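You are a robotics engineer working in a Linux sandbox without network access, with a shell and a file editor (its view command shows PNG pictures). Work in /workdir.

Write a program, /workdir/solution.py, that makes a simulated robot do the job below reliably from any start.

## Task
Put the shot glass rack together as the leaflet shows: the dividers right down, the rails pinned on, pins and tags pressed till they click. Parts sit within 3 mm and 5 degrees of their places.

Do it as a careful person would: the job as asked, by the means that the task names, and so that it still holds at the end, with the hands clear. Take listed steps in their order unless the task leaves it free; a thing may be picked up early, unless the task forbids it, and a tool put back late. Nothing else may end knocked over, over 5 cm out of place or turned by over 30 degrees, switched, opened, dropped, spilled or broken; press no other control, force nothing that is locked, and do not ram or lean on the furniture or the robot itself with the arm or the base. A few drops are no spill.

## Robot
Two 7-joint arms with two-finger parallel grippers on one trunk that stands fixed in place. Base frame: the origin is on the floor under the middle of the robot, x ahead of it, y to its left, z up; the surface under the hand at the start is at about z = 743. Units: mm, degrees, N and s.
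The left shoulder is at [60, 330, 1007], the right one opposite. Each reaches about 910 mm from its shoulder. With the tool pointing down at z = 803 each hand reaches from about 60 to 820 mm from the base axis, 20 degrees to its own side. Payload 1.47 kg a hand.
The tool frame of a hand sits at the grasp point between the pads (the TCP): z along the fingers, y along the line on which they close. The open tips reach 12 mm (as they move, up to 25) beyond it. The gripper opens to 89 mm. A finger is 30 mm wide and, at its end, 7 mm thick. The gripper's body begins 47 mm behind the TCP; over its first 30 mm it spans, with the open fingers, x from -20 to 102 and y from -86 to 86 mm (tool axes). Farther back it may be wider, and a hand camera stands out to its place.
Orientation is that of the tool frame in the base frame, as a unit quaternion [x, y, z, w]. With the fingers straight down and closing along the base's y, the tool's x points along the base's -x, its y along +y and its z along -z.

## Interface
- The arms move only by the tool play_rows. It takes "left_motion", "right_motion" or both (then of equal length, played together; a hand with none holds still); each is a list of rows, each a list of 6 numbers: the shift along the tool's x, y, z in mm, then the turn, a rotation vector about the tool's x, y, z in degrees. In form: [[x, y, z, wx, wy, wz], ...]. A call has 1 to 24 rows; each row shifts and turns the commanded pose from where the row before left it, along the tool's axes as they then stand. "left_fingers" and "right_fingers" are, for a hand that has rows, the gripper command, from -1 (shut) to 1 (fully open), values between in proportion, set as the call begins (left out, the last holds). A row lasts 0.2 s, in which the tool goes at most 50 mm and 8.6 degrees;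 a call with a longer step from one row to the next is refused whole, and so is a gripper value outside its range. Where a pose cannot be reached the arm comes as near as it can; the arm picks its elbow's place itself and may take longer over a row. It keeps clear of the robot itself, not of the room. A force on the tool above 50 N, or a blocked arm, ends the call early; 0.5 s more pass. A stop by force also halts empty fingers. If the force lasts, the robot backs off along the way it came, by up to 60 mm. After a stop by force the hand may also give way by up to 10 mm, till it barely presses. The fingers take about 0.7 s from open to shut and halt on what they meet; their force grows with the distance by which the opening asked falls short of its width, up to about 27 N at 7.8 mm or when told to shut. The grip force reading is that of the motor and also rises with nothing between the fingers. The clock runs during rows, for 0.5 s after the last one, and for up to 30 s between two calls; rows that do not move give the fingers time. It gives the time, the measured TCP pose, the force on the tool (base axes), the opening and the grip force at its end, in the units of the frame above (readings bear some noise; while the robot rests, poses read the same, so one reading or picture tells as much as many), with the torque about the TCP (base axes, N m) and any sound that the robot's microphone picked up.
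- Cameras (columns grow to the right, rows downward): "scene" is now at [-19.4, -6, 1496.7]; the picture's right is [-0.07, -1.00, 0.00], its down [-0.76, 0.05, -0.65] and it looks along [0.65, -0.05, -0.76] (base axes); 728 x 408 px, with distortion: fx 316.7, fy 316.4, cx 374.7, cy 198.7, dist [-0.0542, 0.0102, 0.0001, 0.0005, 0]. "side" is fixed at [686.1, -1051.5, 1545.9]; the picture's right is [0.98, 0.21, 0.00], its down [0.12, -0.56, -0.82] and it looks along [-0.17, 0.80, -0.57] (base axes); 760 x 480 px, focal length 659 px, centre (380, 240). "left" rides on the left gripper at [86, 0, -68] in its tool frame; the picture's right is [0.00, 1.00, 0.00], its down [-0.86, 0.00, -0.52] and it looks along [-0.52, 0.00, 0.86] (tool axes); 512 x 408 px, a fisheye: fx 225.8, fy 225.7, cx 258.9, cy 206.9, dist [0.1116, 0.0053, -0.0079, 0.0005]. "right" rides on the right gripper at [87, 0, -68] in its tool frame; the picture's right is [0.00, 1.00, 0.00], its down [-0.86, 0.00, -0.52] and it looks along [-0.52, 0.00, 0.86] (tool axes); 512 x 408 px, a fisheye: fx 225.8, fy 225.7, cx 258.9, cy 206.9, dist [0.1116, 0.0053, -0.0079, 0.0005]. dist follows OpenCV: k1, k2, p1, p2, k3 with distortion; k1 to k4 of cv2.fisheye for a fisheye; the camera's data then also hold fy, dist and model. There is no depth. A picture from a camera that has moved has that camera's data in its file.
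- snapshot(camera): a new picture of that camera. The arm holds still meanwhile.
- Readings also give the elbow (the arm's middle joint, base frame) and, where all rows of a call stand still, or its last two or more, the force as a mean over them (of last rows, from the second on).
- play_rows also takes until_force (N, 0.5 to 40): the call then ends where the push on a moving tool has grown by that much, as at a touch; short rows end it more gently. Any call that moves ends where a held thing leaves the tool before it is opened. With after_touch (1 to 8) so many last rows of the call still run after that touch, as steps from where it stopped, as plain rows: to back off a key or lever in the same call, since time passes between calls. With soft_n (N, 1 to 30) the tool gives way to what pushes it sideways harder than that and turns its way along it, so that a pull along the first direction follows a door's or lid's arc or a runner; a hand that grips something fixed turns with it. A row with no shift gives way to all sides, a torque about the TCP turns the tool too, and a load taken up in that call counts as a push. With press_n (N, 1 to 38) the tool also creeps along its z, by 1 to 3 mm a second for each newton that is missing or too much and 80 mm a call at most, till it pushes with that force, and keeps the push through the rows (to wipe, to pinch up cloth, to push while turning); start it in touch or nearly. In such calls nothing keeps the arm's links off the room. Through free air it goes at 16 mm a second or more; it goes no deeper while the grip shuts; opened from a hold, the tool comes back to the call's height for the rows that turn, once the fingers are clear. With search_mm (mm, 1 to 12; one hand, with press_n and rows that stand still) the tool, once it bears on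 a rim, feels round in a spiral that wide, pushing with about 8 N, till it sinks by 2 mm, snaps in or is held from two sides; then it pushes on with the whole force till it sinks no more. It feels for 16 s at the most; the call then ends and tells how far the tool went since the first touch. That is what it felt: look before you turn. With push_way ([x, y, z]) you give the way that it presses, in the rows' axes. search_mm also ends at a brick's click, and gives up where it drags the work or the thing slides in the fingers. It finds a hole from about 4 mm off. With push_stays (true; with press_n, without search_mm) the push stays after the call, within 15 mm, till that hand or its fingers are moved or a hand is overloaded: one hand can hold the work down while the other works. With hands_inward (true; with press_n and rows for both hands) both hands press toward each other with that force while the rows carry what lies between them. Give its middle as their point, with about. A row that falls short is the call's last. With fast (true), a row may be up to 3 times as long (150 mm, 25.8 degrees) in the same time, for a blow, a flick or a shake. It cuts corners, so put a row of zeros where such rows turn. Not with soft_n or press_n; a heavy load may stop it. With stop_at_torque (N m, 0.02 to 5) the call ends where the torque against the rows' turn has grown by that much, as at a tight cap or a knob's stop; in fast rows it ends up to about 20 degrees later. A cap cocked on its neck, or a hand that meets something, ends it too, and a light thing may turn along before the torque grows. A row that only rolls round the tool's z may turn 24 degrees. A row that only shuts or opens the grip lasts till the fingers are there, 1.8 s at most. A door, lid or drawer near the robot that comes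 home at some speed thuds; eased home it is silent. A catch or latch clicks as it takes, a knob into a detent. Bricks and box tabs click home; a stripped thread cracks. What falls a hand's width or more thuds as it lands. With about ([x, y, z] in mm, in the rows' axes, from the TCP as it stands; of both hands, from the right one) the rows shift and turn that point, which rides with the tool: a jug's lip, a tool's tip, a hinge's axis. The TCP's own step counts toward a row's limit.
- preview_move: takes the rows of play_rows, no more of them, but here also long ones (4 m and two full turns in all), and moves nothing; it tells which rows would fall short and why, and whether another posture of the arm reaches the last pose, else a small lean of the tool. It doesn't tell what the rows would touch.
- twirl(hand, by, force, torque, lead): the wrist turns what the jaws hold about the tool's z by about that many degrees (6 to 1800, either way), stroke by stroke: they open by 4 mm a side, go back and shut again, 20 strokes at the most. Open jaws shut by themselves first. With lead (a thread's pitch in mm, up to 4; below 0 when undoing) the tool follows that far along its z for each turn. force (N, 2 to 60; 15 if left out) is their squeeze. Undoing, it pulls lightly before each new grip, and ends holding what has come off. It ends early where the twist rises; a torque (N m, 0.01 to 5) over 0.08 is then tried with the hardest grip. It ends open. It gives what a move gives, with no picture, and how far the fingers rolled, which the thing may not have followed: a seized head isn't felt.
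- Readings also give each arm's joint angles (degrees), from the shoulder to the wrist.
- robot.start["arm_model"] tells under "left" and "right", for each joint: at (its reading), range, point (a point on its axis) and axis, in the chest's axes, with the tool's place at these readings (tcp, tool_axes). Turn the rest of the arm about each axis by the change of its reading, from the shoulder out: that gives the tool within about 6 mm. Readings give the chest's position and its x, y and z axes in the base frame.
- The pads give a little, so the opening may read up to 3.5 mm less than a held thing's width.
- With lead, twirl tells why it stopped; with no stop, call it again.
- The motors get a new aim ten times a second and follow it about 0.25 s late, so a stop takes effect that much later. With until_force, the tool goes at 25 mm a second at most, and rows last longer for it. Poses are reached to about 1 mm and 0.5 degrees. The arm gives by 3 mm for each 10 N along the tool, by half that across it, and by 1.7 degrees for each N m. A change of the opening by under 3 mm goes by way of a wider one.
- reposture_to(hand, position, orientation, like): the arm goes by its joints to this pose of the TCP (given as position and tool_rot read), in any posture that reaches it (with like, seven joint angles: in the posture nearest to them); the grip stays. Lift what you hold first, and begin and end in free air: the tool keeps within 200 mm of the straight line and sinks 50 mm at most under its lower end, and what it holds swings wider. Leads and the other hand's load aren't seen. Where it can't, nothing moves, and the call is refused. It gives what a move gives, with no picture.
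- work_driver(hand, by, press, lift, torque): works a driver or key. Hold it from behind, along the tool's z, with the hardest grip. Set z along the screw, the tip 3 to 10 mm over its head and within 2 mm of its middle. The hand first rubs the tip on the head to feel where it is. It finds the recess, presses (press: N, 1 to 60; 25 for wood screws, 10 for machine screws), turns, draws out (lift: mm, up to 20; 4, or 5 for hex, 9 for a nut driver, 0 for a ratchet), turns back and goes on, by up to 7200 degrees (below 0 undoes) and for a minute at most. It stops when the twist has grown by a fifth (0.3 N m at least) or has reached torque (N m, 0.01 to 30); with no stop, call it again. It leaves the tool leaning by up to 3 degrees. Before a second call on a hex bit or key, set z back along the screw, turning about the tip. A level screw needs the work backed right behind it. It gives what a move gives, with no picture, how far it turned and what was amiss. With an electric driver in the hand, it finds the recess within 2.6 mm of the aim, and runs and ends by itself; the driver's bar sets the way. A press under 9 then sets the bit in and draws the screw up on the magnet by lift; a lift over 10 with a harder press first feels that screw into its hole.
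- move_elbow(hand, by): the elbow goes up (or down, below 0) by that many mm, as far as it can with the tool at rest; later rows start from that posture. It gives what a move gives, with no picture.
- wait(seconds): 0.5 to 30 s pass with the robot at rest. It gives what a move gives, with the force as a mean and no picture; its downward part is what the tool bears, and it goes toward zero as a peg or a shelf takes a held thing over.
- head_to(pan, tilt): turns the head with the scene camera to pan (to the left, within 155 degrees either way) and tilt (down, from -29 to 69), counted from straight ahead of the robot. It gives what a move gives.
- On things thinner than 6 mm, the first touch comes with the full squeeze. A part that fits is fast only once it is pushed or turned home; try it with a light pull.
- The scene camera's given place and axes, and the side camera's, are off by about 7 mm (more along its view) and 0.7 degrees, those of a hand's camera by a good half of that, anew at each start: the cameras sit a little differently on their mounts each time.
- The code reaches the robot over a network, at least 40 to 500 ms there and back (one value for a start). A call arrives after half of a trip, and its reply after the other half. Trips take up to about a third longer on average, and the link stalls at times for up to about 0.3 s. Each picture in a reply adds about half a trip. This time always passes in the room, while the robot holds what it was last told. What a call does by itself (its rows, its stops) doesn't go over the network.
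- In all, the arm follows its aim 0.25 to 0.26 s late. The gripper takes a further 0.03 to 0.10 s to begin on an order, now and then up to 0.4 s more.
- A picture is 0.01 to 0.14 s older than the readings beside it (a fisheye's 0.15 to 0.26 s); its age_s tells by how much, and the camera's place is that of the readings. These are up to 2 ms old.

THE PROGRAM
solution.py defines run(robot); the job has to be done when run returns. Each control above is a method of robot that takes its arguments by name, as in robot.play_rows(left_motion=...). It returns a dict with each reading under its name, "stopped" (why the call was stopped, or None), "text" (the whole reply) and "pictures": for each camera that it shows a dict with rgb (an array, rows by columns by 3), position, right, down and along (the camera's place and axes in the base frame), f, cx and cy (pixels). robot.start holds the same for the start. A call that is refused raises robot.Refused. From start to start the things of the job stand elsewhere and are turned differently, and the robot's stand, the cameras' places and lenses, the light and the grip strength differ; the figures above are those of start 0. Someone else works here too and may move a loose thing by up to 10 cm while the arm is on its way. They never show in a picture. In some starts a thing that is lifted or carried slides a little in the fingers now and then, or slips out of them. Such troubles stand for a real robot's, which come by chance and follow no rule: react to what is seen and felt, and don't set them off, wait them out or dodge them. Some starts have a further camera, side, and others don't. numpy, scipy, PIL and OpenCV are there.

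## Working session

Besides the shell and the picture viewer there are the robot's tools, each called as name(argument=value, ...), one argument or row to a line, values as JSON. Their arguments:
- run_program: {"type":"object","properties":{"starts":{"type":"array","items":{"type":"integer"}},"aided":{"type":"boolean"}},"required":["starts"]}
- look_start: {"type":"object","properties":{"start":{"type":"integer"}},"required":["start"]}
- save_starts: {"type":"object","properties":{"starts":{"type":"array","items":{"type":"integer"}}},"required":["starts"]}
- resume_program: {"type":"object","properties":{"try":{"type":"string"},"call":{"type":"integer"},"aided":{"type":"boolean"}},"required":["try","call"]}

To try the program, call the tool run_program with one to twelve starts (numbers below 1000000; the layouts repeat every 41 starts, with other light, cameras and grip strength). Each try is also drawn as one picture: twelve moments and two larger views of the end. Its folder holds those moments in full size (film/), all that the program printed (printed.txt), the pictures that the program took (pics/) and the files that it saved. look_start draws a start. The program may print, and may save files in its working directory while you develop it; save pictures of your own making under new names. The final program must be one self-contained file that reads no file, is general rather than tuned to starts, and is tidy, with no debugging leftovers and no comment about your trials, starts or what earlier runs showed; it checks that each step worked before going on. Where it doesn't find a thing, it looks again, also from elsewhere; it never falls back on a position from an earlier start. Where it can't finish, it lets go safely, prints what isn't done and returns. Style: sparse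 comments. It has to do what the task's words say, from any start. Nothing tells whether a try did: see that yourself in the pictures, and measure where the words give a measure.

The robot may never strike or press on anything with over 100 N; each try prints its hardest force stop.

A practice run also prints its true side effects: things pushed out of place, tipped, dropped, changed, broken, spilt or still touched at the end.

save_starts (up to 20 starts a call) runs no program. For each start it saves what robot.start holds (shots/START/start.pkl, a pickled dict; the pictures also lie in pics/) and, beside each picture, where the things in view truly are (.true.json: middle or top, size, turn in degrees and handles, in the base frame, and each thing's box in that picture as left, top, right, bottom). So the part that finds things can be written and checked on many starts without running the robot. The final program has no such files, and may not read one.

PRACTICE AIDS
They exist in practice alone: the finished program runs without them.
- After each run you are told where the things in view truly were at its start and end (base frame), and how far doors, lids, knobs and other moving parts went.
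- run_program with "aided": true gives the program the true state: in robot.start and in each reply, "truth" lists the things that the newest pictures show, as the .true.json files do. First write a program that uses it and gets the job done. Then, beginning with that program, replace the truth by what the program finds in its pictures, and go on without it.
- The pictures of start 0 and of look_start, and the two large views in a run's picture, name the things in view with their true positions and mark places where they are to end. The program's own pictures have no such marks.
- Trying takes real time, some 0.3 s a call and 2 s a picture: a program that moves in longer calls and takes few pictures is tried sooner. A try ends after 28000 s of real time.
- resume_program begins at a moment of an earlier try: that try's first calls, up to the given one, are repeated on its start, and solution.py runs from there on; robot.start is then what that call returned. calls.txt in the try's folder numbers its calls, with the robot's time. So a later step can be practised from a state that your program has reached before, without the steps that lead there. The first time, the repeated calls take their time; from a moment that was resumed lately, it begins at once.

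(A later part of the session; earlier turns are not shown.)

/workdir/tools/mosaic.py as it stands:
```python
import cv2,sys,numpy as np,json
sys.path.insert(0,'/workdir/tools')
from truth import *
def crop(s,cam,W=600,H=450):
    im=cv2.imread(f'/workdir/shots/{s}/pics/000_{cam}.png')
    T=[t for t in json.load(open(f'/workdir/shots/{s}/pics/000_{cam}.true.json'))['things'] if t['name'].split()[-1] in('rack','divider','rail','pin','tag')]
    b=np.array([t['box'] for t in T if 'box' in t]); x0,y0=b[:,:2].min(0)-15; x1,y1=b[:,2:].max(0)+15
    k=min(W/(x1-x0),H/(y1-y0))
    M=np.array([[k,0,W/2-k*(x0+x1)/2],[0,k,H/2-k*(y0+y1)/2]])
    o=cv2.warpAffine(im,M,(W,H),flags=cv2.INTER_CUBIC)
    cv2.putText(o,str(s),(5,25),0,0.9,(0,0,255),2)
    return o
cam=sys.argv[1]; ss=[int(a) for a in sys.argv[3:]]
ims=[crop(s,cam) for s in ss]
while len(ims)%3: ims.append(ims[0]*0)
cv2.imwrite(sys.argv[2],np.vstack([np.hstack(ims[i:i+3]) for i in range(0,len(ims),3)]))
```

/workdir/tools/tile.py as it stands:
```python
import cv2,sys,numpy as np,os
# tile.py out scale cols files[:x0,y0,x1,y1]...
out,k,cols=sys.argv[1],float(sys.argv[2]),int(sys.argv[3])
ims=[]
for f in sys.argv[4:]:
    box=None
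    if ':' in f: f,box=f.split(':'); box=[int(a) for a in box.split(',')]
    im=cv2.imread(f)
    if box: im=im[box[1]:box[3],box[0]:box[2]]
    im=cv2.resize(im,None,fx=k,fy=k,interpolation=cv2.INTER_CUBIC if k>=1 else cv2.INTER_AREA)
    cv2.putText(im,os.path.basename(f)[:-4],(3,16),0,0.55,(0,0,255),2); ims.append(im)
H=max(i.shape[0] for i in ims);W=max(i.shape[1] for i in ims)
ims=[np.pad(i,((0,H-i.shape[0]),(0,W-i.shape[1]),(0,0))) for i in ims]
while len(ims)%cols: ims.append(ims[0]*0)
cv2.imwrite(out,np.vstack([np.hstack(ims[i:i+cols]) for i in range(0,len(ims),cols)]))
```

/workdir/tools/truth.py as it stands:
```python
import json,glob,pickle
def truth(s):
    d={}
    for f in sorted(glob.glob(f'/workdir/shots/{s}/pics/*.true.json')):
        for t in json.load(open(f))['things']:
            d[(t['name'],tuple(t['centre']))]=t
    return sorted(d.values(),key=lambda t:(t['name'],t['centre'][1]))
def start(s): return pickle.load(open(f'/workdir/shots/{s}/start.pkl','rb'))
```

run_program(
  starts=[0],
  aided=true,
)

```text
start 0: the program ran to its end; ended at 100 s after 78 calls; force stops 0; side effects: none; picture: runs/005_start0/film.png
truly, at the start (base frame, mm): shot glass rack middle [608.0, 26.0, 773.0], turned -13.0 degrees; long divider middle [619.0, 195.0, 770.0], turned 0.0 degrees; long divider middle [619.0, 231.0, 770.0], turned 0.0 degrees; short divider middle [619.0, 267.0, 770.0], turned 0.0 degrees; short divider middle [619.0, 303.0, 770.0], turned 0.0 degrees; short divider middle [619.0, 339.0, 770.0], turned 0.0 degrees; top rail middle [621.0, -120.0, 749.0], turned -1.0 degrees; top rail middle [623.0, -176.0, 749.0], turned 7.0 degrees; push pin middle [441.0, -264.0, 749.0], turned 168.0 degrees; push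 pin middle [520.0, -343.0, 747.0], turned -89.0 degrees; push pin middle [637.0, -345.0, 747.0], turned -131.0 degrees; push pin middle [686.0, -273.0, 752.0], turned 178.0 degrees; rack tag middle [769.0, -269.0, 755.0], turned 130.0 degrees; rack tag middle [702.0, -332.0, 752.0], turned 92.0 degrees; wash jet middle [574.0, -450.0, 750.0], turned -90.0 degrees; wash jet middle [626.0, -450.0, 750.0], turned -90.0 degrees
truly, at the end (base frame, mm): shot glass rack middle [353.0, 22.0, 770.0], turned 90.0 degrees; long divider middle [619.0, 195.0, 770.0], turned 0.0 degrees; long divider middle [619.0, 231.0, 770.0], turned 0.0 degrees; short divider middle [619.0, 267.0, 770.0], turned 0.0 degrees; short divider middle [619.0, 303.0, 770.0], turned 0.0 degrees; short divider middle [619.0, 339.0, 770.0], turned 0.0 degrees; top rail middle [621.0, -120.0, 749.0], turned -1.0 degrees; top rail middle [623.0, -176.0, 749.0], turned 7.0 degrees; push pin middle [441.0, -264.0, 749.0], turned 168.0 degrees; push pin middle [520.0, -343.0, 747.0], turned -89.0 degrees; push pin middle [637.0, -345.0, 747.0], turned -131.0 degrees; push pin middle [686.0, -273.0, 752.0], turned 178.0 degrees; rack tag middle [769.0, -269.0, 755.0], turned 130.0 degrees; rack tag middle [702.0, -332.0, 752.0], turned 92.0 degrees
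0.001, -0.005] [0.0, 0.7, -3.3] [0.07, 0.39, 0.01] 4.0 25.3 None {}
[{'name': 'shot glass rack', 'centre': [606.0, 23.0, 800.0], 'size': [248.0, 188.0, 60.0], 'yaw': -13.0, 'tilt': 1, 'foot_top_z': [767.0, 834.0]}, {'name': 'shot glass rack leaflet', 'centre': [886.0, 20.0, 873.0], 'size': [420.0, 193.0, 265.0], 'yaw': -90.0, 'tilt': 0, 'foot_top_z': [740.0, 1005.0]}]
go right [358.6  53.6 830. ] err [-1.74  1.24  0.  ] [-0.25 -0.05 -0.07] None 73.2 [] [0.7, 1.4, -3.0] 4.0
go right [ 350 -100  830] err [ 1.7  0.5 -0.9] [-0.23 -0.46  0.  ] None 76.3 [] [0.4, 0.4, -3.0] 4.0
   77.5 [351.8, -100.1, 829.6] [-0.003, 1.0, 0.001, 0.001] [0.5, -0.4, -2.5] [-0.4, 0.01, 0.03] 4.0 25.5 None {}
[{'name': 'shot glass rack', 'centre': [353.0, 22.0, 801.0], 'size': [248.0, 188.0, 60.0], 'yaw': 90.0, 'tilt': 1, 'foot_top_z': [769.0, 833.0]}]
  set down 80.8 [352.5, -100.5, 797.2] [-0.003, 1.0, 0.005, 0.001] [0.2, 0.3, -2.6] [-0.25, -0.07, -0.01] 4.0 25.3 stopped in row 13 (right hand): the force on the tool changed by as much as was asked; the commanded pose now lies on the row's line, as far along as the tool got {'stopped in row 13 (right hand)': "the force on the tool changed by as much as was asked; the commanded pose now lies on the row's line, as far along as the tool got"}
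  open 82.6 [352.5, -100.4, 796.2] [-0.003, 1.0, 0.001, 0.0] [0.4, 0.1, 0.6] [-0.01, -0.02, 0.01] 30.7 0.0 None {}
go right [ 350 -100  900] err [-0.6  0.9 -1. ] [-0.11 -0.46 -0.23] None 84.0 [] [-0.4, -0.2, 0.1] 30.7
[{'name': 'shot glass rack', 'centre': [353.0, 22.0, 770.0], 'size': [248.0, 188.0, 60.0], 'yaw': 90.0, 'tilt': 0, 'foot_top_z': [740.0, 800.0]}]
go right [ 400  -60 1000] err [-2.3  1.2  5. ] [ 0.11  0.34 -0.23] None 85.3 [] [-1.0, -0.2, 0.8] 88.8
go left [ 400  200 1000] err [11.7 29.5  0.3] [10.56 10.6  25.6 ] None 87.9 [] [0.0, 1.0, 0.9] 88.9
   89.1 [397.7, -58.7, 1004.9] [0.002, 1.0, 0.001, -0.003] [-0.6, -0.1, -0.4] [0.01, 0.02, 0.0] 88.8 0.1 None {}
   91.4 [397.7, -58.7, 1004.9] [0.002, 1.0, 0.001, -0.003] [0.3, 0.3, 0.1] [-0.03, -0.02, 0.0] 0.0 21.5 None {}
go right [ 400  -60 1000] err [ 3.8 -2.5 -2.4] [0.   0.   0.32] None 94.6 [] [-0.2, -0.9, 0.7] 0.0
   95.8 [404.0, -62.5, 997.6] [0.705, 0.71, 0.0, 0.0] [0.4, -1.0, 0.4] [-0.03, 0.01, -0.01] 0.0 21.8 None {}
   97.8 [404.0, -62.6, 997.6] [0.705, 0.71, 0.0, 0.0] [0.4, 0.5, -0.1] [0.02, -0.02, 0.01] 26.7 0.1 None {}
   100.1 [404.0, -62.6, 997.6] [0.705, 0.71, 0.0, 0.0] [0.1, 0.1, 0.5] [0.02, 0.03, 0.02] 88.6 0.1 None {}
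```

```bash
cd /workdir/runs/005_start0; head -n 82 printed.txt | grep -v '^left_\|^right_\|^chest\|^head' | cut -c1-420 | sed 's/stopped in row.*/STOP/' | awk '{print substr($0,1,420)}' | head -62; ls pics/*.png | tr '\n' ' '
```

```text
   0.0 [448.9, -289.8, 995.3] [0.0, 1.0, 0.0, 0.0] [0.1, 0.4, -0.9] [0.03, 0.0, 0.0] 88.9 0.1 None {'arm_model': {'left': {'at': [67.15, -12.56, -37.91, 122.65, -8.32, 67.54, -146.89], 'range': [[-175.0, 175.0], [-116.0, 118.0], [-175.0, 175.0], [-3.0, 181.0], [-175.0, 175.0], [-95.0, 178.0], [-175.0, 175.0]], 'point': [[60.0, 330.0, 0.0], [60.0, 330.0, 0.0], [35.3, 388.7, 286.0], [80.7, 364.0, 295.0], [376.5, 184.5,
  y+120 1.2 [447.5, -171.4, 999.3] [0.001, 1.0, -0.002, 0.0] [0.7, -1.2, -0.2] [0.01, 0.0, -0.02] 88.9 0.1 None {}
   2.0 [447.3, -171.4, 998.0] [0.0, 1.0, 0.0, 0.0] [0.5, 0.4, 0.0] [0.02, 0.02, -0.02] 88.9 0.1 None {}
   2.8 [447.3, -171.4, 998.1] [0.0, 1.0, 0.0, 0.0] [0.4, -0.2, -0.5] [0.03, 0.01, 0.01] 88.9 0.0 None {}
   4.4 [447.3, -171.4, 998.1] [0.0, 1.0, 0.0, 0.0] [-0.7, 0.3, -0.1] [0.0, 0.0, 0.0] 88.9 0.1 None {}
  y-120 5.8 [446.0, -290.5, 996.9] [0.001, 1.0, 0.0, 0.0] [0.5, 1.0, -0.4] [-0.04, -0.01, 0.0] 88.9 0.0 None {}
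   6.5 [445.7, -290.1, 997.0] [0.0, 1.0, 0.0, 0.0] [-0.3, -0.7, 0.6] [-0.01, 0.01, -0.03] 88.9 0.1 None {}
  z-120 8.1 [446.8, -289.2, 875.5] [0.0, 1.0, 0.0, 0.0] [-0.1, -0.1, 0.0] [-0.02, -0.02, -0.03] 88.9 0.1 None {}
   8.9 [446.8, -289.1, 875.5] [0.0, 1.0, 0.0, 0.0] [0.5, 0.7, -0.3] [0.02, -0.02, 0.01] 88.9 0.0 None {}
  small0.3 9.9 [446.9, -289.2, 875.5] [0.0, 1.0, 0.0, 0.0] [-0.7, -0.5, -0.2] [0.0, 0.02, 0.01] 88.9 0.2 None {}
  small0.3 10.9 [446.9, -289.2, 875.5] [0.0, 1.0, 0.0, 0.0] [-0.5, -0.3, 0.6] [0.03, 0.01, -0.01] 88.9 0.1 None {}
  small0.3 11.8 [446.6, -289.2, 874.5] [0.0, 1.0, 0.0, 0.0] [0.6, 0.4, -0.5] [0.0, 0.05, -0.01] 88.9 0.1 None {}
  small-0.3 12.8 [447.7, -289.2, 874.4] [0.0, 1.0, 0.0, 0.0] [0.8, -0.1, 0.9] [0.03, 0.0, 0.02] 88.9 0.0 None {}
  small-0.3 13.8 [448.7, -289.4, 874.5] [0.0, 1.0, 0.0, 0.0] [1.1, 0.3, -0.1] [-0.01, 0.01, -0.03] 88.9 0.0 None {}
  small-0.3 14.8 [448.6, -289.4, 874.5] [0.0, 1.0, 0.0, 0.0] [-0.7, -0.2, 0.5] [-0.01, -0.01, 0.01] 88.9 0.0 None {}
{'stopped': None, 'text': 'right hand would fall short: row 1 (row 1: joint 2, 7 at its end (1 is at the shoulder); short by 1.0 mm and 61.0 degrees; another posture of the arm reaches the last pose)', 'right hand would fall short': 'row 1 (row 1: joint 2, 7 at its end (1 is at the shoulder); short by 1.0 mm and 61.0 degrees; another posture of the arm reaches the last pose)', 'truth': [{'name': 'shot glass rack', 'c
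{'stopped': None, 'text': 'right hand would fall short: row 1 (row 1: joint 1 at its end (1 is at the shoulder); short by 31.0 mm and 0.0 degrees; no clear posture reaches the last pose from here; it does with the tool turned by [0.0, -15.0, 0.0] degrees about the base axes)', 'right hand would fall short': 'row 1 (row 1: joint 1 at its end (1 is at the shoulder); short by 31.0 mm and 0.0 degrees; no clear posture re
{'stopped': None, 'text': 'every row is in reach', 'every row is in reach': '', 'truth': [{'name': 'shot glass rack', 'centre': [608.0, 26.0, 773.0], 'size': [248.0, 188.0, 60.0], 'yaw': -13.0, 'tilt': 0, 'foot_top_z': [743.0, 803.0]}, {'name': 'long divider', 'centre': [619.0, 195.0, 770.0], 'size': [239.0, 3.0, 54.0], 'yaw': 0.0, 'tilt': 0, 'foot_top_z': [743.0, 797.0]}, {'name': 'long divider', 'centre': [619.0, 2
go right [ 370 -150  785] err [1.3 1.8 1.2] [-0.23  0.   -0.11] None 16.8 [] [1.1, 0.1, -0.4] 88.9
   18.1 [371.4, -148.3, 786.1] [0.0, 1.0, 0.0, 0.0] [0.0, -0.4, -0.5] [0.02, 0.01, 0.01] 88.9 0.1 None {}
  touch f=1 21.3 [370.4, -149.9, 752.2] [0.0, 1.0, 0.0, 0.0] [0.1, -0.7, 1.2] [-0.07, 0.03, 0.0] 88.9 0.3 STOP
clock: 21.3
right joints allow a turn about the tool's z of: [310.0, -70.0]
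STOP
   22.5 [370.2, -149.9, 752.2] [0.0, 1.0, 0.0, 0.0] [-0.3, 0.7, 0.9] [-0.01, 0.01, 0.02] 88.9 0.0 None {}
go right [ 370 -150  785] err [0.3 1.  0.4] [ 0.   -0.11  0.  ] None 23.3 [] [-0.4, -0.1, -0.2] 67.1
   24.5 [370.5, -149.0, 785.7] [0.0, 1.0, 0.0, 0.0] [-0.9, -0.4, -0.2] [-0.02, -0.02, 0.0] 67.1 0.1 None {}
  touch f=0.5 27.1 [371.1, -149.1, 759.5] [0.0, 1.0, 0.0, 0.0] [-1.3, 0.0, 1.5] [0.0, 0.02, -0.06] 67.1 0.1 STOP
   28.3 [371.1, -150.2, 759.7] [0.0, 1.0, 0.0, 0.0] [0.2, 0.1, 0.0] [0.0, -0.06, 0.02] 67.1 0.1 None {}
go right [ 370 -150  785] err [ 0.4 -0.4  0. ] [0. 0. 0.] None 29.6 [] [-0.5, -0.3, -0.2] 44.0
   30.8 [370.4, -150.4, 785.0] [0.0, 1.0, 0.0, 0.0] [0.2, -0.5, 0.2] [0.02, -0.03, -0.01] 44.0 0.0 None {}
  touch f=0 33.1 [369.4, -151.0, 763.8] [0.0, 1.0, 0.0, 0.0] [-1.7, 0.7, 2.4] [0.04, 0.05, -0.06] 44.0 0.1 STOP
   34.3 [369.4, -150.9, 763.8] [0.0, 1.0, 0.0, 0.0] [0.8, -0.9, 0.6] [-0.01, -0.01, 0.02] 44.0 0.1 None {}
go right [ 370 -150  785] err [ 0.2  0.5 -1.1] [0. 0. 0.] None 35.6 [] [0.2, 0.5, 0.6] 31.5
   36.7 [370.1, -149.5, 783.9] [0.0, 1.0, 0.0, -0.001] [0.1, -0.1, 1.0] [0.0, 0.01, -0.02] 31.5 0.0 None {}
  touch f=-0.3 39.0 [371.2, -149.7, 764.8] [0.0, 1.0, 0.0, 0.0] [-1.2, -0.6, 0.8] [0.03, -0.02, 0.03] 31.5 0.0 STOP
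   40.2 [371.0, -149.5, 764.8] [0.0, 1.0, 0.0, 0.0] [-0.3, -0.4, 0.5] [-0.02, 0.02, -0.01] 31.5 0.0 None {}
go right [ 370 -150  785] err [-1.1  0.7 -0.6] [0. 0. 0.] None 41.5 [] [0.1, 0.3, 0.7] 18.0
   42.7 [368.9, -149.3, 784.4] [0.0, 1.0, 0.0, -0.001] [-0.2, -0.8, 0.0] [0.0, -0.01, -0.02] 18.0 0.0 None {}
  touch f=-0.6 45.0 [368.4, -149.2, 765.1] [0.0, 1.0, 0.0, -0.001] [-0.3, -0.9, 0.4] [-0.02, -0.03, -0.03] 18.0 0.1 STOP
   46.1 [368.4, -149.2, 765.1] [0.0, 1.0, 0.0, -0.001] [0.3, -0.3, -0.1] [-0.03, -0.03, 0.06] 18.0 0.0 None {}
go right [ 370 -150  785] err [ 0.7 -0.3  0.6] [0. 0. 0.] None 47.4 [] [0.3, 0.3, -1.0] 8.8
   48.6 [370.7, -150.3, 785.6] [0.0, 1.0, 0.0, -0.001] [0.5, -0.3, 0.3] [0.04, 0.0, -0.03] 8.8 0.0 None {}
  touch f=-0.8 50.9 [369.7, -150.5, 765.1] [0.0, 1.0, 0.0, -0.001] [1.2, -0.2, 0.6] [0.02, -0.03, 0.01] 8.8 0.1 STOP
   52.1 [369.7, -150.4, 765.2] [0.0, 1.0, 0.0, -0.001] [-0.2, -0.4, -0.1] [0.0, -0.03, -0.01] 8.8 0.1 None {}
go right [ 370 -150  785] err [0.1 0.6 0.7] [ 0.   -0.23  0.11] None 53.4 [] [-0.3, -0.3, 0.8] 0.0
   54.5 [370.1, -149.3, 785.7] [-0.001, 1.0, 0.001, 0.002] [-0.4, 0.1, -0.5] [0.02, -0.02, 0.0] 0.0 19.9 None {}
  touch f=-1 56.9 [369.9, -149.1, 764.5] [-0.001, 1.0, 0.001, 0.002] [-0.5, -0.8, 0.7] [0.02, 0.05, 0.02] 0.0 20.0 STOP
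   58.1 [371.2, -149.3, 764.3] [-0.001, 1.0, 0.001, 0.002] [-1.0, -0.8, -0.1] [0.01, -0.02, 0.01] 0.0 19.5 None {}
go right [ 370 -150  900] err [ 0.5  0.4 -2. ] [ 0.11 -0.34  0.  ] None 59.5 [] [0.2, -0.4, -0.3] 30.9
go left [ 440  300 1000] err [-1.2  1.7  0. ] [-0.23  0.   -0.11] None 60.9 [] [0.0, -0.9, -0.7] 88.9
go right [488.6  53.6 860. ] err [-0.84 -0.56 -1.2 ] [-0.25 -0.05 -0.07] None 64.1 [] [0.0, 0.0, 0.2] 30.9
go right [488.6  53.6 860. ] err [-0.14 -0.86  0.  ] [ 0.    0.   -0.07] None 64.9 [] [-0.5, 0.3, -0.5] 30.9
go right [488.6  53.6 798. ] err [0.56 1.24 1.6 ] [0.09 0.07 0.09] None 66.3 [] [-0.1, -0.2, 0.1] 30.9
  shut 68.3 [489.1, 54.6, 799.5] [0.782, 0.623, 0.0, 0.0] [0.8, -0.7, -0.2] [0.04, -0.02, 0.02] 4.0 25.0 None {}
go right [488.6  53.6 830. ] err [-0.84 -1.86  0.  ] [ 0.38  0.45 -0.07] None 69.7 [] [0.1, 0.6, -3.3] 4.0
   70.9 [488.0, 51.9, 829.9] [0.783, 0.622, -0.001, -0.005] [0.0, 0.7, -3.3] [0.07, 0.39, 0.01] 4.0 25.3 None {}
[{'name': 'shot glass rack', 'centre': [606.0, 23.0, 800.0], 'size': [248.0, 188.0, 60.0], 'yaw': -13.0, 'tilt': 1, 'foot_top_z': [767.0, 834.0]}, {'name': 'shot glass rack leaflet', 'centre': [886.0, 20.0, 873.0], 'size': [420.0, 193.0, 265.0], 'yaw': -90.0, 'tilt': 0, 'foot_top_z': [740.0, 1005.0]}]
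go right [358.6  53.6 830. ] err [-1.74  1.24  0.  ] [-0.25 -0.05 -0.07] None 73.2 [] [0.7, 1.4, -3.0] 4.0
go right [ 350 -100  830] err [ 1.7  0.5 -0.9] [-0.23 -0.46  0.  ] None 76.3 [] [0.4, 0.4, -3.0] 4.0
   77.5 [351.8, -100.1, 829.6] [-0.003, 1.0, 0.001, 0.001] [0.5, -0.4, -2.5] [-0.4, 0.01, 0.03] 4.0 25.5 None {}
[{'name': 'shot glass rack', 'centre': [353.0, 22.0, 801.0], 'size': [248.0, 188.0, 60.0], 'yaw': 90.0, 'tilt': 1, 'foot_top_z': [769.0, 833.0]}]
pics/000_left.png pics/000_right.png pics/000_scene.png pics/000_side.png pics/061_right.png pics/067_side.png pics/072_side.png pics/077_side.png pics/082_left.png pics/084_left.png pics/085_right.png pics/089_left.png pics/091_left.png pics/092_right.png pics/095_left.png 
```

```bash
cd /workdir
cd runs/005_start0/pics; python3 /workdir/tools/tile.py /workdir/view/a.png 1.3 3 082_left.png 084_left.png 089_left.png 095_left.png 085_right.png 092_right.png; grep -A3 "set down" ../printed.txt | cut -c1-100 | head -1
```

```text
  set down 80.8 [352.5, -100.5, 797.2] [-0.003, 1.0, 0.005, 0.001] [0.2, 0.3, -2.6] [-0.25, -0.07, -
```

View /workdir/view/a.png

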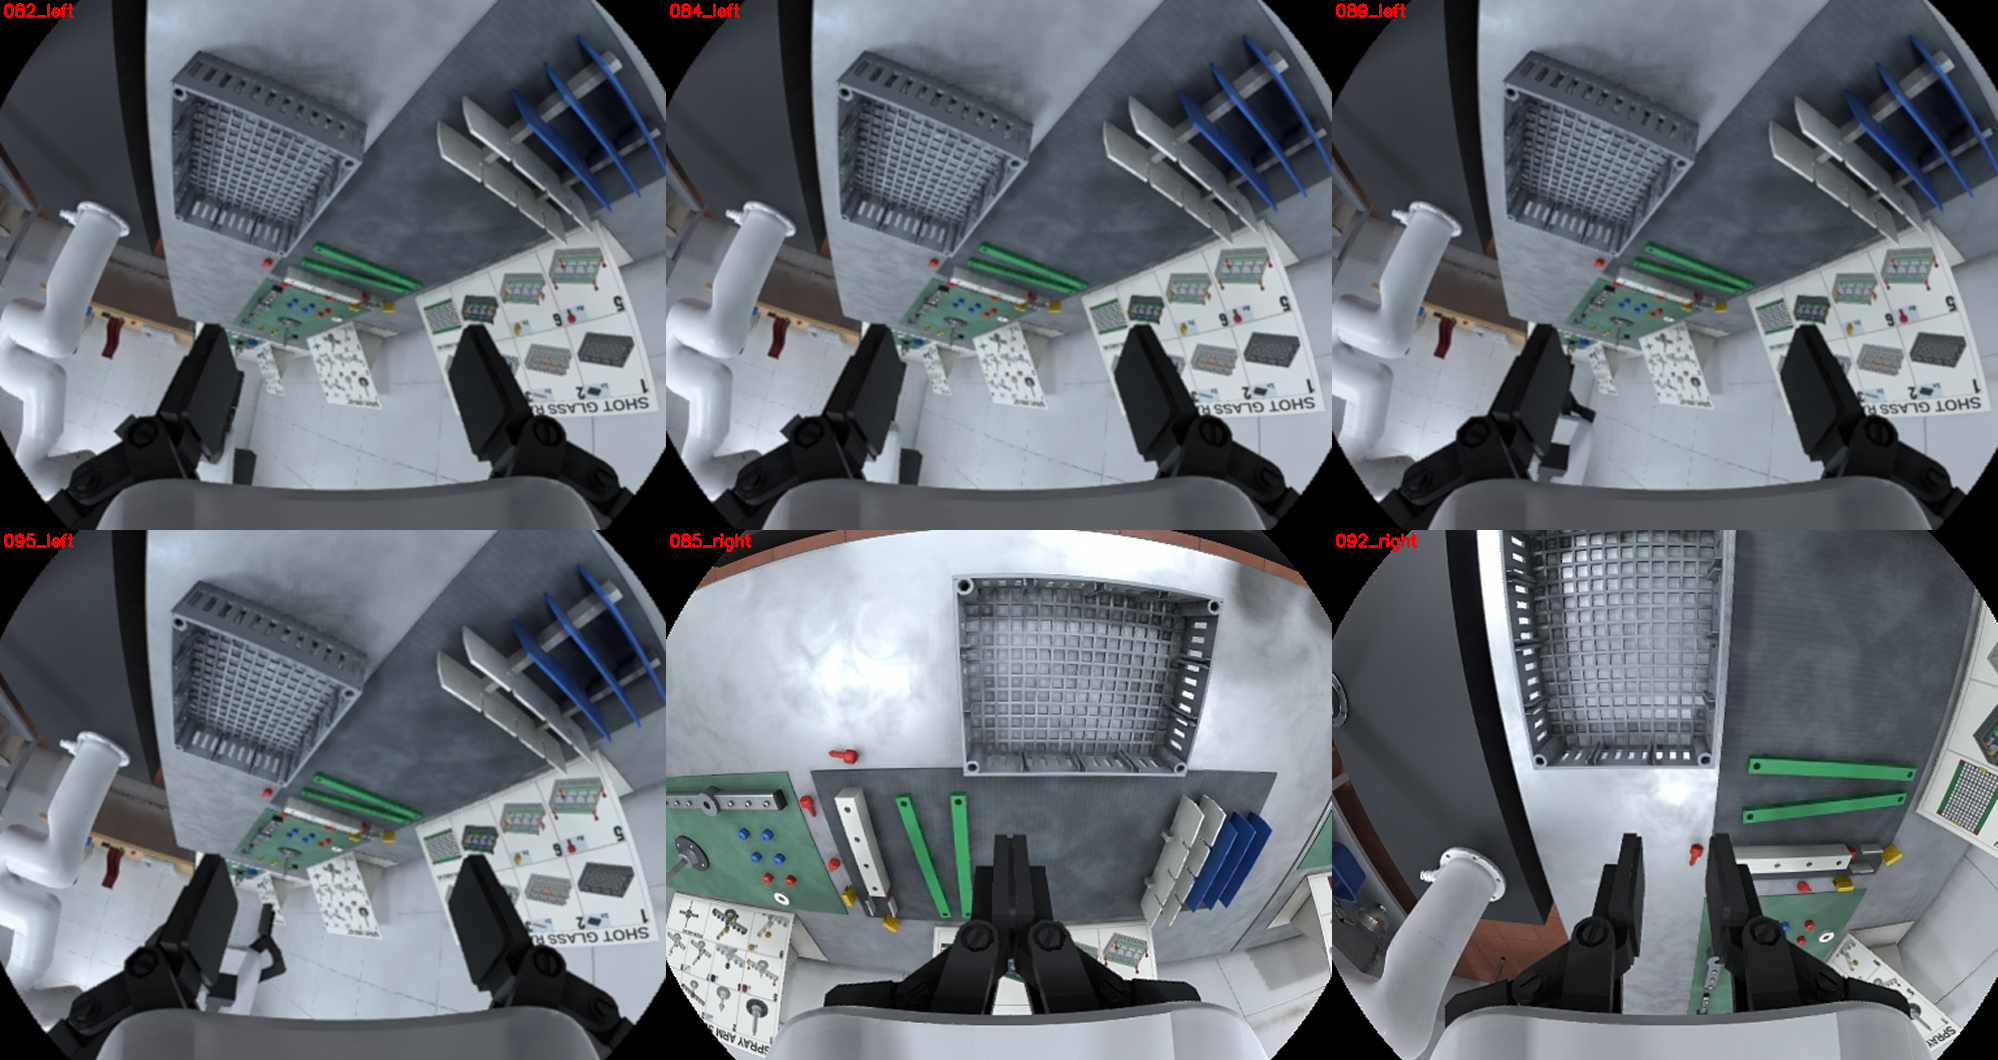

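```bash
cd /workdir; cat > tools/base.py <<'E'
import numpy as np, cv2, time, os, pickle
from scipy.spatial.transform import Rotation as Rot
def down(yaw=0,pitch=0,roll=0):
    return (Rot.from_euler('z',yaw,degrees=True)*Rot.from_euler('y',-pitch,degrees=True)*Rot.from_euler('x',roll,degrees=True)).as_matrix()@np.diag([-1.,1,-1])
def rot(ax,a): return Rot.from_euler(ax,a,degrees=True).as_matrix()
Z=[[0]*6]
V=lambda *a: np.array(a,float)
class B:
    def __init__(s,robot):
        s.r=robot; s.last=robot.start; s.log=[]
    def pose(s,h):
        return np.array(s.last[h+'_position'],float),Rot.from_quat(s.last[h+'_tool_rot']).as_matrix()
    def rows(s,h,p,R,step=45,ang=8):
        p0,R0=s.pose(h); p=np.array(p,float)
        rv=Rot.from_matrix(R0.T@R).as_rotvec()
        n=int(max(1,np.ceil(np.linalg.norm(p-p0)/step),np.ceil(np.degrees(np.linalg.norm(rv))/ang)))
        out=[]
        for i in range(n):
            Ri=R0@Rot.from_rotvec(rv*i/n).as_matrix()
            out.append([*map(float,Ri.T@(p-p0)/n),*map(float,np.degrees(rv)/n)])
        return out
    def show(s,h,t=''):
        l=s.last; print(' ',t,l['clock'],l[h+'_position'],'F',l[h+'_ft_force'],'gap',l[h+'_finger_gap'],l[h+'_gripper_force'],(l['stopped'] or '')[:70],{k:v for k,v in l.items() if not k.startswith(('left','right','chest','head','stopped')) and k not in('text','clock','truth','pictures','arm_model')} or '')
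    def play(s,h,rows,t=None,**k):
        s.last=s.r.play_rows(**{h+'_motion':rows},**k)
        if t is not None: s.show(h,t)
    def grip(s,h,gap,t=None): s.play(h,Z*4,t,**{h+'_fingers':max(-1,min(1,gap/44.5-1))})
    def go(s,h,p,R,step=45,tol=None,t=None,**k):
        for it in range(5):
            rows=s.rows(h,p,R,step)+Z*2
            while rows:
                s.play(h,rows[:24],**k); rows=rows[24:]
                if s.last['stopped']: break
            q,Q=s.pose(h); e=q-p; er=np.degrees(Rot.from_matrix(Q@R.T).as_rotvec())
            if s.last['stopped'] or tol is None or (np.abs(e).max()<tol and np.abs(er).max()<0.3): break
        if t is not None or tol or np.abs(e).max()>6 or np.abs(er).max()>2 or s.last['stopped']: s.show(h,'%s go %s it%d err %s %s'%(t,h,it,np.round(e,1),np.round(er,1)))
    def snap(s,cam,tag=''):
        r=s.r.snapshot(camera=cam)
        s.log.append(dict(tag=tag,cam=cam,pic=r['pictures'][cam],state={k:v for k,v in s.last.items() if k!='pictures'},truth=r.get('truth')))
        return r
    def truth(s,name,cam='side'):
        T=[t for t in s.snap(cam)['truth'] if t['name']==name]
        print('   TRUTH',name,[(t['centre'],t['yaw'],t['tilt']) for t in T]); return T
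    def save(s):
        pickle.dump(s.log,open('log.pkl','wb'))
E
cat tools/base.py > solution.py; cat >> solution.py <<'E'
def run(robot):
    b=B(robot); h='right'; L='left'
    try:
        b.go(L,V(450,200,1000),down())
        b.go(h,V(450,-200,1000),down())
        for hh,views in (('left',[((608,26,900),-13,0),((600,60,880),77,0),((560,26,900),167,0),((600,60,900),30,20),((620,40,850),0,0)]),('right',[((608,26,900),-13,0),((600,0,880),-103,0),((560,26,900),-193,0),((600,0,900),-50,20),((620,0,850),0,0)])):
            for p,y,pi in views:
                b.go(hh,V(*p),down(y,pi)); b.snap(hh,'cal')
            b.go(hh,V(450,300 if hh=='left' else -300,1000),down())
        c=V(608,26,0);a=np.radians(-13);u=V(np.cos(a),np.sin(a),0); g=c-122*u
        b.grip(h,25)
        b.go(h,g+[0,0,850],down(-103),tol=0.7)
        b.go(h,g+[0,0,798],down(-103),step=20); b.grip(h,0,'shut')
        b.go(h,g+[0,0,830],down(-103),step=10)
        b.go(h,g+[-130,0,830],down(-103),step=20)
        b.go(h,V(360,-122,830),down(0),step=15,tol=0.7)
        b.play(h,[[0,0,3,0,0,0]]*15,'set down',until_force=5); b.grip(h,25)
        b.go(h,V(360,-122,900),down(0)); c=V(*b.truth('shot glass rack')[0]['centre']); c[2]=0
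        b.go(h,V(440,-130,900),down(-90,20)); b.snap(h,'rack')
        b.go(h,V(400,-250,950),down(0))
        for y,off,yaw in [(195,V(30.3,0,0),90),(231,V(-30.3,0,0),90),(267,V(0,0,0),0),(303,V(0,-60.5,0),0),(339,V(0,60.5,0),0)]:
            b.go(L,V(619,y,860),down(0),tol=1); b.grip(L,20); b.snap(L,'div')
            b.go(L,V(619,y,802),down(0),step=20); b.grip(L,0,'shut')
            b.go(L,V(619,y,880),down(0),step=20)
            b.go(L,c+off+[0,0,870],down(yaw),tol=0.6); b.snap(L,'held')
            b.play(L,[[0,0,5,0,0,0]]*16,'insert',until_force=8)
            b.play(L,Z*2,'rest')
            b.grip(L,20); p,R=b.pose(L); b.go(L,p+[0,0,80],R); b.truth('long divider' if yaw else 'short divider',L)
        b.go(L,V(400,300,950),down(0))
        for p,yaw,off in [(V(621,-120,0),-1,V(84.5,0,0)),(V(623,-176,0),7,V(-84.5,0,0))]:
            b.go(h,p+[0,0,830],down(yaw),tol=1); b.grip(h,34); b.snap(h,'rail')
            b.go(h,p+[0,0,772],down(yaw),step=20); b.grip(h,0,'shut')
            b.go(h,p+[0,0,860],down(yaw),step=20)
            b.go(h,c+off+[0,0,840],down(-90),tol=0.6); b.snap(h,'held')
            b.play(h,[[0,0,2,0,0,0]]*16,'place',until_force=4)
            b.grip(h,34); p,R=b.pose(h); b.go(h,p+[0,0,80],R); b.truth('top rail',h)
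        b.go(h,V(441,-264,830),down(0)); b.truth('push pin',h)
    finally: b.save()
E
```

```text
(no output)
```

run_program(
  starts=[0],
  aided=true,
)

```text
start 0: the program ran to its end; ended at 274 s after 178 calls; force stops 0; side effects: none; picture: runs/006_start0/film.png
truly, at the start (base frame, mm): shot glass rack middle [608.0, 26.0, 773.0], turned -13.0 degrees; long divider middle [619.0, 195.0, 770.0], turned 0.0 degrees; long divider middle [619.0, 231.0, 770.0], turned 0.0 degrees; short divider middle [619.0, 267.0, 770.0], turned 0.0 degrees; short divider middle [619.0, 303.0, 770.0], turned 0.0 degrees; short divider middle [619.0, 339.0, 770.0], turned 0.0 degrees; top rail middle [621.0, -120.0, 749.0], turned -1.0 degrees; top rail middle [623.0, -176.0, 749.0], turned 7.0 degrees; push pin middle [441.0, -264.0, 749.0], turned 168.0 degrees; push pin middle [520.0, -343.0, 747.0], turned -89.0 degrees; push pin middle [637.0, -345.0, 747.0], turned -131.0 degrees; push pin middle [686.0, -273.0, 752.0], turned 178.0 degrees; rack tag middle [769.0, -269.0, 755.0], turned 130.0 degrees; rack tag middle [702.0, -332.0, 752.0], turned 92.0 degrees; wash jet middle [574.0, -450.0, 750.0], turned -90.0 degrees; wash jet middle [626.0, -450.0, 750.0], turned -90.0 degrees
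truly, at the end (base frame, mm): shot glass rack middle [361.0, -2.0, 770.0], turned 90.0 degrees; long divider middle [391.0, -2.0, 772.0], turned 90.0 degrees; long divider middle [332.0, -2.0, 772.0], turned 90.0 degrees; short divider middle [362.0, -2.0, 772.0], turned 0.0 degrees; short divider middle [361.0, -62.0, 772.0], turned 0.0 degrees; short divider middle [361.0, 58.0, 772.0], turned 0.0 degrees; top rail middle [511.0, -11.0, 749.0], turned -93.0 degrees; top rail middle [277.0, 2.0, 806.0], turned -90.0 degrees; push pin middle [441.0, -264.0, 749.0], turned 168.0 degrees; push pin middle [520.0, -343.0, 747.0], turned -89.0 degrees; push pin middle [637.0, -345.0, 747.0], turned -131.0 degrees; push pin middle [686.0, -273.0, 752.0], turned 178.0 degrees; rack tag middle [769.0, -269.0, 755.0], turned 130.0 degrees; rack tag middle [702.0, -332.0, 752.0], turned 92.0 degrees; wash jet middle [574.0, -450.0, 750.0], turned -90.0 degrees; wash jet middle [626.0, -450.0, 750.0], turned -90.0 degrees
 err [-0.6  0.7  0.5] [0.1 0.  0.1] 172.5 [618.4, 303.7, 860.5] F [0.8, -1.0, -0.3] gap 20.3 0.0  
  shut 177.3 [617.6, 302.8, 804.5] F [-0.2, -0.3, -0.7] gap 3.0 23.6  
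  None go left it3 err [0.1 0.2 0. ] [-0.2  0.  -0.2] 185.6 [360.1, -59.3, 870.0] F [0.1, -0.6, 0.3] gap 3.0 24.2  
  insert 189.3 [360.9, -61.4, 806.7] F [0.2, 0.1, 0.7] gap 3.0 23.9 stopped in row 15 (left hand): the force on the tool changed by as muc 
  rest 190.3 [360.9, -61.4, 806.7] F [-0.8, -0.6, 0.9] gap 3.0 23.3  
   TRUTH short divider [([363.0, -2.0, 772.0], 0.0, 0), ([362.0, -62.0, 772.0], 0.0, 0), ([619.0, 339.0, 770.0], 0.0, 0)]
  None go left it2 err [-0.3  0.3  0.4] [ 0.2 -0.1  0.2] 199.1 [618.7, 339.3, 860.4] F [0.0, 0.3, -0.3] gap 19.8 0.0  
  shut 203.9 [619.3, 338.9, 802.1] F [0.0, 0.2, 0.3] gap 2.8 24.1  
  None go left it4 err [-0.6  0.6  0.9] [-0.2 -0.2 -0.3] 213.2 [359.4, 62.1, 870.9] F [-0.2, 0.7, -0.7] gap 2.8 24.2  
  insert 215.7 [360.8, 59.4, 838.2] F [0.5, -1.0, 2.0] gap 2.8 23.9 stopped in row 9 (left hand): the force on the tool changed by as much 
  rest 216.7 [360.7, 59.5, 838.2] F [-0.4, -1.0, 1.4] gap 2.8 23.7  
   TRUTH short divider [([363.0, -2.0, 772.0], 0.0, 0), ([362.0, -62.0, 772.0], 0.0, 0), ([358.0, 59.0, 808.0], 0.0, 13)]
  None go right it2 err [-0.4 -0.7  0.2] [-0.2  0.  -0.1] 226.8 [620.6, -120.7, 830.2] F [-0.6, -0.4, 0.9] gap 24.7 0.1  
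  shut 231.8 [619.4, -119.2, 770.9] F [0.4, 0.0, 0.0] gap 18.9 26.7  
  None go right it2 err [-0.3 -0.5 -0.2] [0.1 0.1 0.2] 239.5 [444.2, 0.5, 839.8] F [1.5, -0.5, 0.3] gap 18.9 27.3  
  place 241.3 [445.0, 1.4, 834.1] F [1.2, -0.1, 1.1] gap 18.9 26.9 stopped in row 5 (right hand): the force on the tool changed by as muc 
   TRUTH top rail [([511.0, -11.0, 749.0], -93.0, 180), ([623.0, -176.0, 749.0], 7.0, 0)]
  None go right it1 err [-0.6  0.1  0.8] [-0.1 -0.2  0.2] 249.1 [622.4, -175.9, 830.8] F [-0.2, 0.7, -1.0] gap 33.9 0.1  
  shut 254.0 [623.1, -176.6, 772.3] F [0.0, -0.4, 0.4] gap 18.6 27.1  
  None go right it4 err [ 0.4 -0.4 -0.1] [ 0.2  0.  -0.3] 264.6 [275.9, 0.6, 839.9] F [1.3, -0.8, -0.6] gap 18.6 26.9  
  place 266.9 [276.6, 1.6, 829.3] F [0.1, 0.4, 0.2] gap 18.6 26.6 stopped in row 8 (right hand): the force on the tool changed by as muc 
   TRUTH top rail [([511.0, -11.0, 749.0], -93.0, 180), ([277.0, 2.0, 806.0], -90.0, 0)]
   TRUTH push pin [([441.0, -264.0, 749.0], 168.0, 90), ([520.0, -343.0, 747.0], -89.0, 77), ([637.0, -345.0, 747.0], -131.0, 77), ([686.0, -273.0, 752.0], 178.0, 90)]
```

```bash
cd /workdir/runs/006_start0; head -n 32 printed.txt | cut -c1-190; ls pics/*.png | sed 's/pics.//' | tr '\n' ' '
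```

```text
  None go right it4 err [-0.5  0.3 -0.4] [-0.2  0.1 -0.2] 51.6 [488.6, 53.7, 849.6] F [0.3, 0.3, 0.5] gap 24.6 0.0  
  shut 55.0 [488.5, 52.4, 797.1] F [-0.1, -1.5, -0.3] gap 4.0 25.3  
  None go right it4 err [0.3 0.7 0. ] [ 0.1  0.1 -0.2] 67.5 [360.3, -121.3, 830.0] F [0.0, -0.1, -3.0] gap 4.0 25.2  
  set down 70.9 [360.5, -121.0, 794.4] F [0.2, 0.2, -2.6] gap 4.0 24.9 stopped in row 14 (right hand): the force on the tool changed by as mu 
   TRUTH shot glass rack [([360.0, 1.0, 770.0], 90.0, 0)]
  None go left it1 err [ 0.9 -0.2  0.6] [-0.1  0.  -0.1] 84.7 [619.9, 194.8, 860.6] F [-0.2, 0.5, -0.1] gap 88.9 0.1  
  shut 90.0 [619.2, 194.4, 804.6] F [0.0, 0.9, 0.5] gap 3.1 24.3  
  None go left it4 err [-0.5 -0.7  0.3] [0.  0.  0.2] 99.9 [389.8, 0.3, 870.3] F [-0.6, 0.9, 0.1] gap 3.1 23.7  
  insert 103.4 [390.9, 1.0, 806.5] F [0.8, 0.1, -0.2] gap 3.1 24.2 stopped in row 14 (left hand): the force on the tool changed by as muc 
  rest 104.4 [390.9, 0.9, 806.5] F [1.3, 0.8, -0.4] gap 3.1 24.4  
   TRUTH long divider [([391.0, 1.0, 772.0], 90.0, 0), ([619.0, 231.0, 770.0], 0.0, 0)]
  None go left it4 err [-0.4  0.1  0.2] [0.2 0.1 0.5] 115.7 [618.6, 231.1, 860.2] F [-0.8, 0.0, -0.2] gap 20.0 0.1  
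  shut 120.5 [618.6, 231.4, 801.0] F [0.7, -1.3, 0.3] gap 2.8 23.5  
  None go left it4 err [ 0.4 -0.6 -0.2] [ 0.2 -0.1  0.1] 130.4 [330.1, 0.4, 869.8] F [-0.2, 0.1, -0.2] gap 2.8 23.6  
  insert 134.2 [329.5, -1.2, 803.0] F [0.4, 0.4, 0.6] gap 2.8 23.9 stopped in row 16 (left hand): the force on the tool changed by as muc 
  rest 135.2 [329.6, -1.2, 803.0] F [0.4, -0.1, 0.7] gap 2.8 24.1  
   TRUTH long divider [([390.0, 0.0, 772.0], 90.0, 0), ([330.0, -1.0, 772.0], 90.0, 0)]
  None go left it2 err [ 0.  -0.8  0. ] [-0.2  0.2  0. ] 144.0 [619.0, 266.2, 860.0] F [-0.2, 0.5, -0.4] gap 19.9 0.0  
  shut 148.9 [620.7, 267.3, 800.2] F [0.8, 0.0, -0.2] gap 2.5 24.0  
  None go left it4 err [-0.4  0.3 -0.8] [ 0.5 -0.5  0.1] 158.2 [359.6, 1.3, 869.2] F [0.3, -0.2, 0.0] gap 2.5 24.0  
  insert 162.1 [360.1, 0.1, 802.0] F [-0.3, -0.3, 1.0] gap 2.5 23.9 stopped in row 16 (left hand): the force on the tool changed by as muc 
  rest 163.1 [360.0, 0.1, 802.0] F [0.8, 0.1, 0.0] gap 2.5 23.4  
   TRUTH short divider [([358.0, 0.0, 772.0], 0.0, 0), ([619.0, 303.0, 770.0], 0.0, 0), ([619.0, 339.0, 770.0], 0.0, 0)]
  None go left it3 err [-0.6  0.7  0.5] [0.1 0.  0.1] 172.5 [618.4, 303.7, 860.5] F [0.8, -1.0, -0.3] gap 20.3 0.0  
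  shut 177.3 [617.6, 302.8, 804.5] F [-0.2, -0.3, -0.7] gap 3.0 23.6  
  None go left it3 err [0.1 0.2 0. ] [-0.2  0.  -0.2] 185.6 [360.1, -59.3, 870.0] F [0.1, -0.6, 0.3] gap 3.0 24.2  
  insert 189.3 [360.9, -61.4, 806.7] F [0.2, 0.1, 0.7] gap 3.0 23.9 stopped in row 15 (left hand): the force on the tool changed by as muc 
  rest 190.3 [360.9, -61.4, 806.7] F [-0.8, -0.6, 0.9] gap 3.0 23.3  
   TRUTH short divider [([363.0, -2.0, 772.0], 0.0, 0), ([362.0, -62.0, 772.0], 0.0, 0), ([619.0, 339.0, 770.0], 0.0, 0)]
  None go left it2 err [-0.3  0.3  0.4] [ 0.2 -0.1  0.2] 199.1 [618.7, 339.3, 860.4] F [0.0, 0.3, -0.3] gap 19.8 0.0  
  shut 203.9 [619.3, 338.9, 802.1] F [0.0, 0.2, 0.3] gap 2.8 24.1  
  None go left it4 err [-0.6  0.6  0.9] [-0.2 -0.2 -0.3] 213.2 [359.4, 62.1, 870.9] F [-0.2, 0.7, -0.7] gap 2.8 24.2  
000_left.png 000_right.png 000_scene.png 000_side.png 004_left.png 007_left.png 010_left.png 012_left.png 015_left.png 019_right.png 021_right.png 024_right.png 026_right.png 029_right.png 054_side.png 057_right.png 063_left.png 074_left.png 080_left.png 089_left.png 099_left.png 105_left.png 111_left.png 121_left.png 127_left.png 134_left.png 143_left.png 149_left.png 154_left.png 165_left.png 170_left.png 177_right.png 185_right.png 189_right.png 193_right.png 203_right.png 208_right.png 210_right.png 
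```

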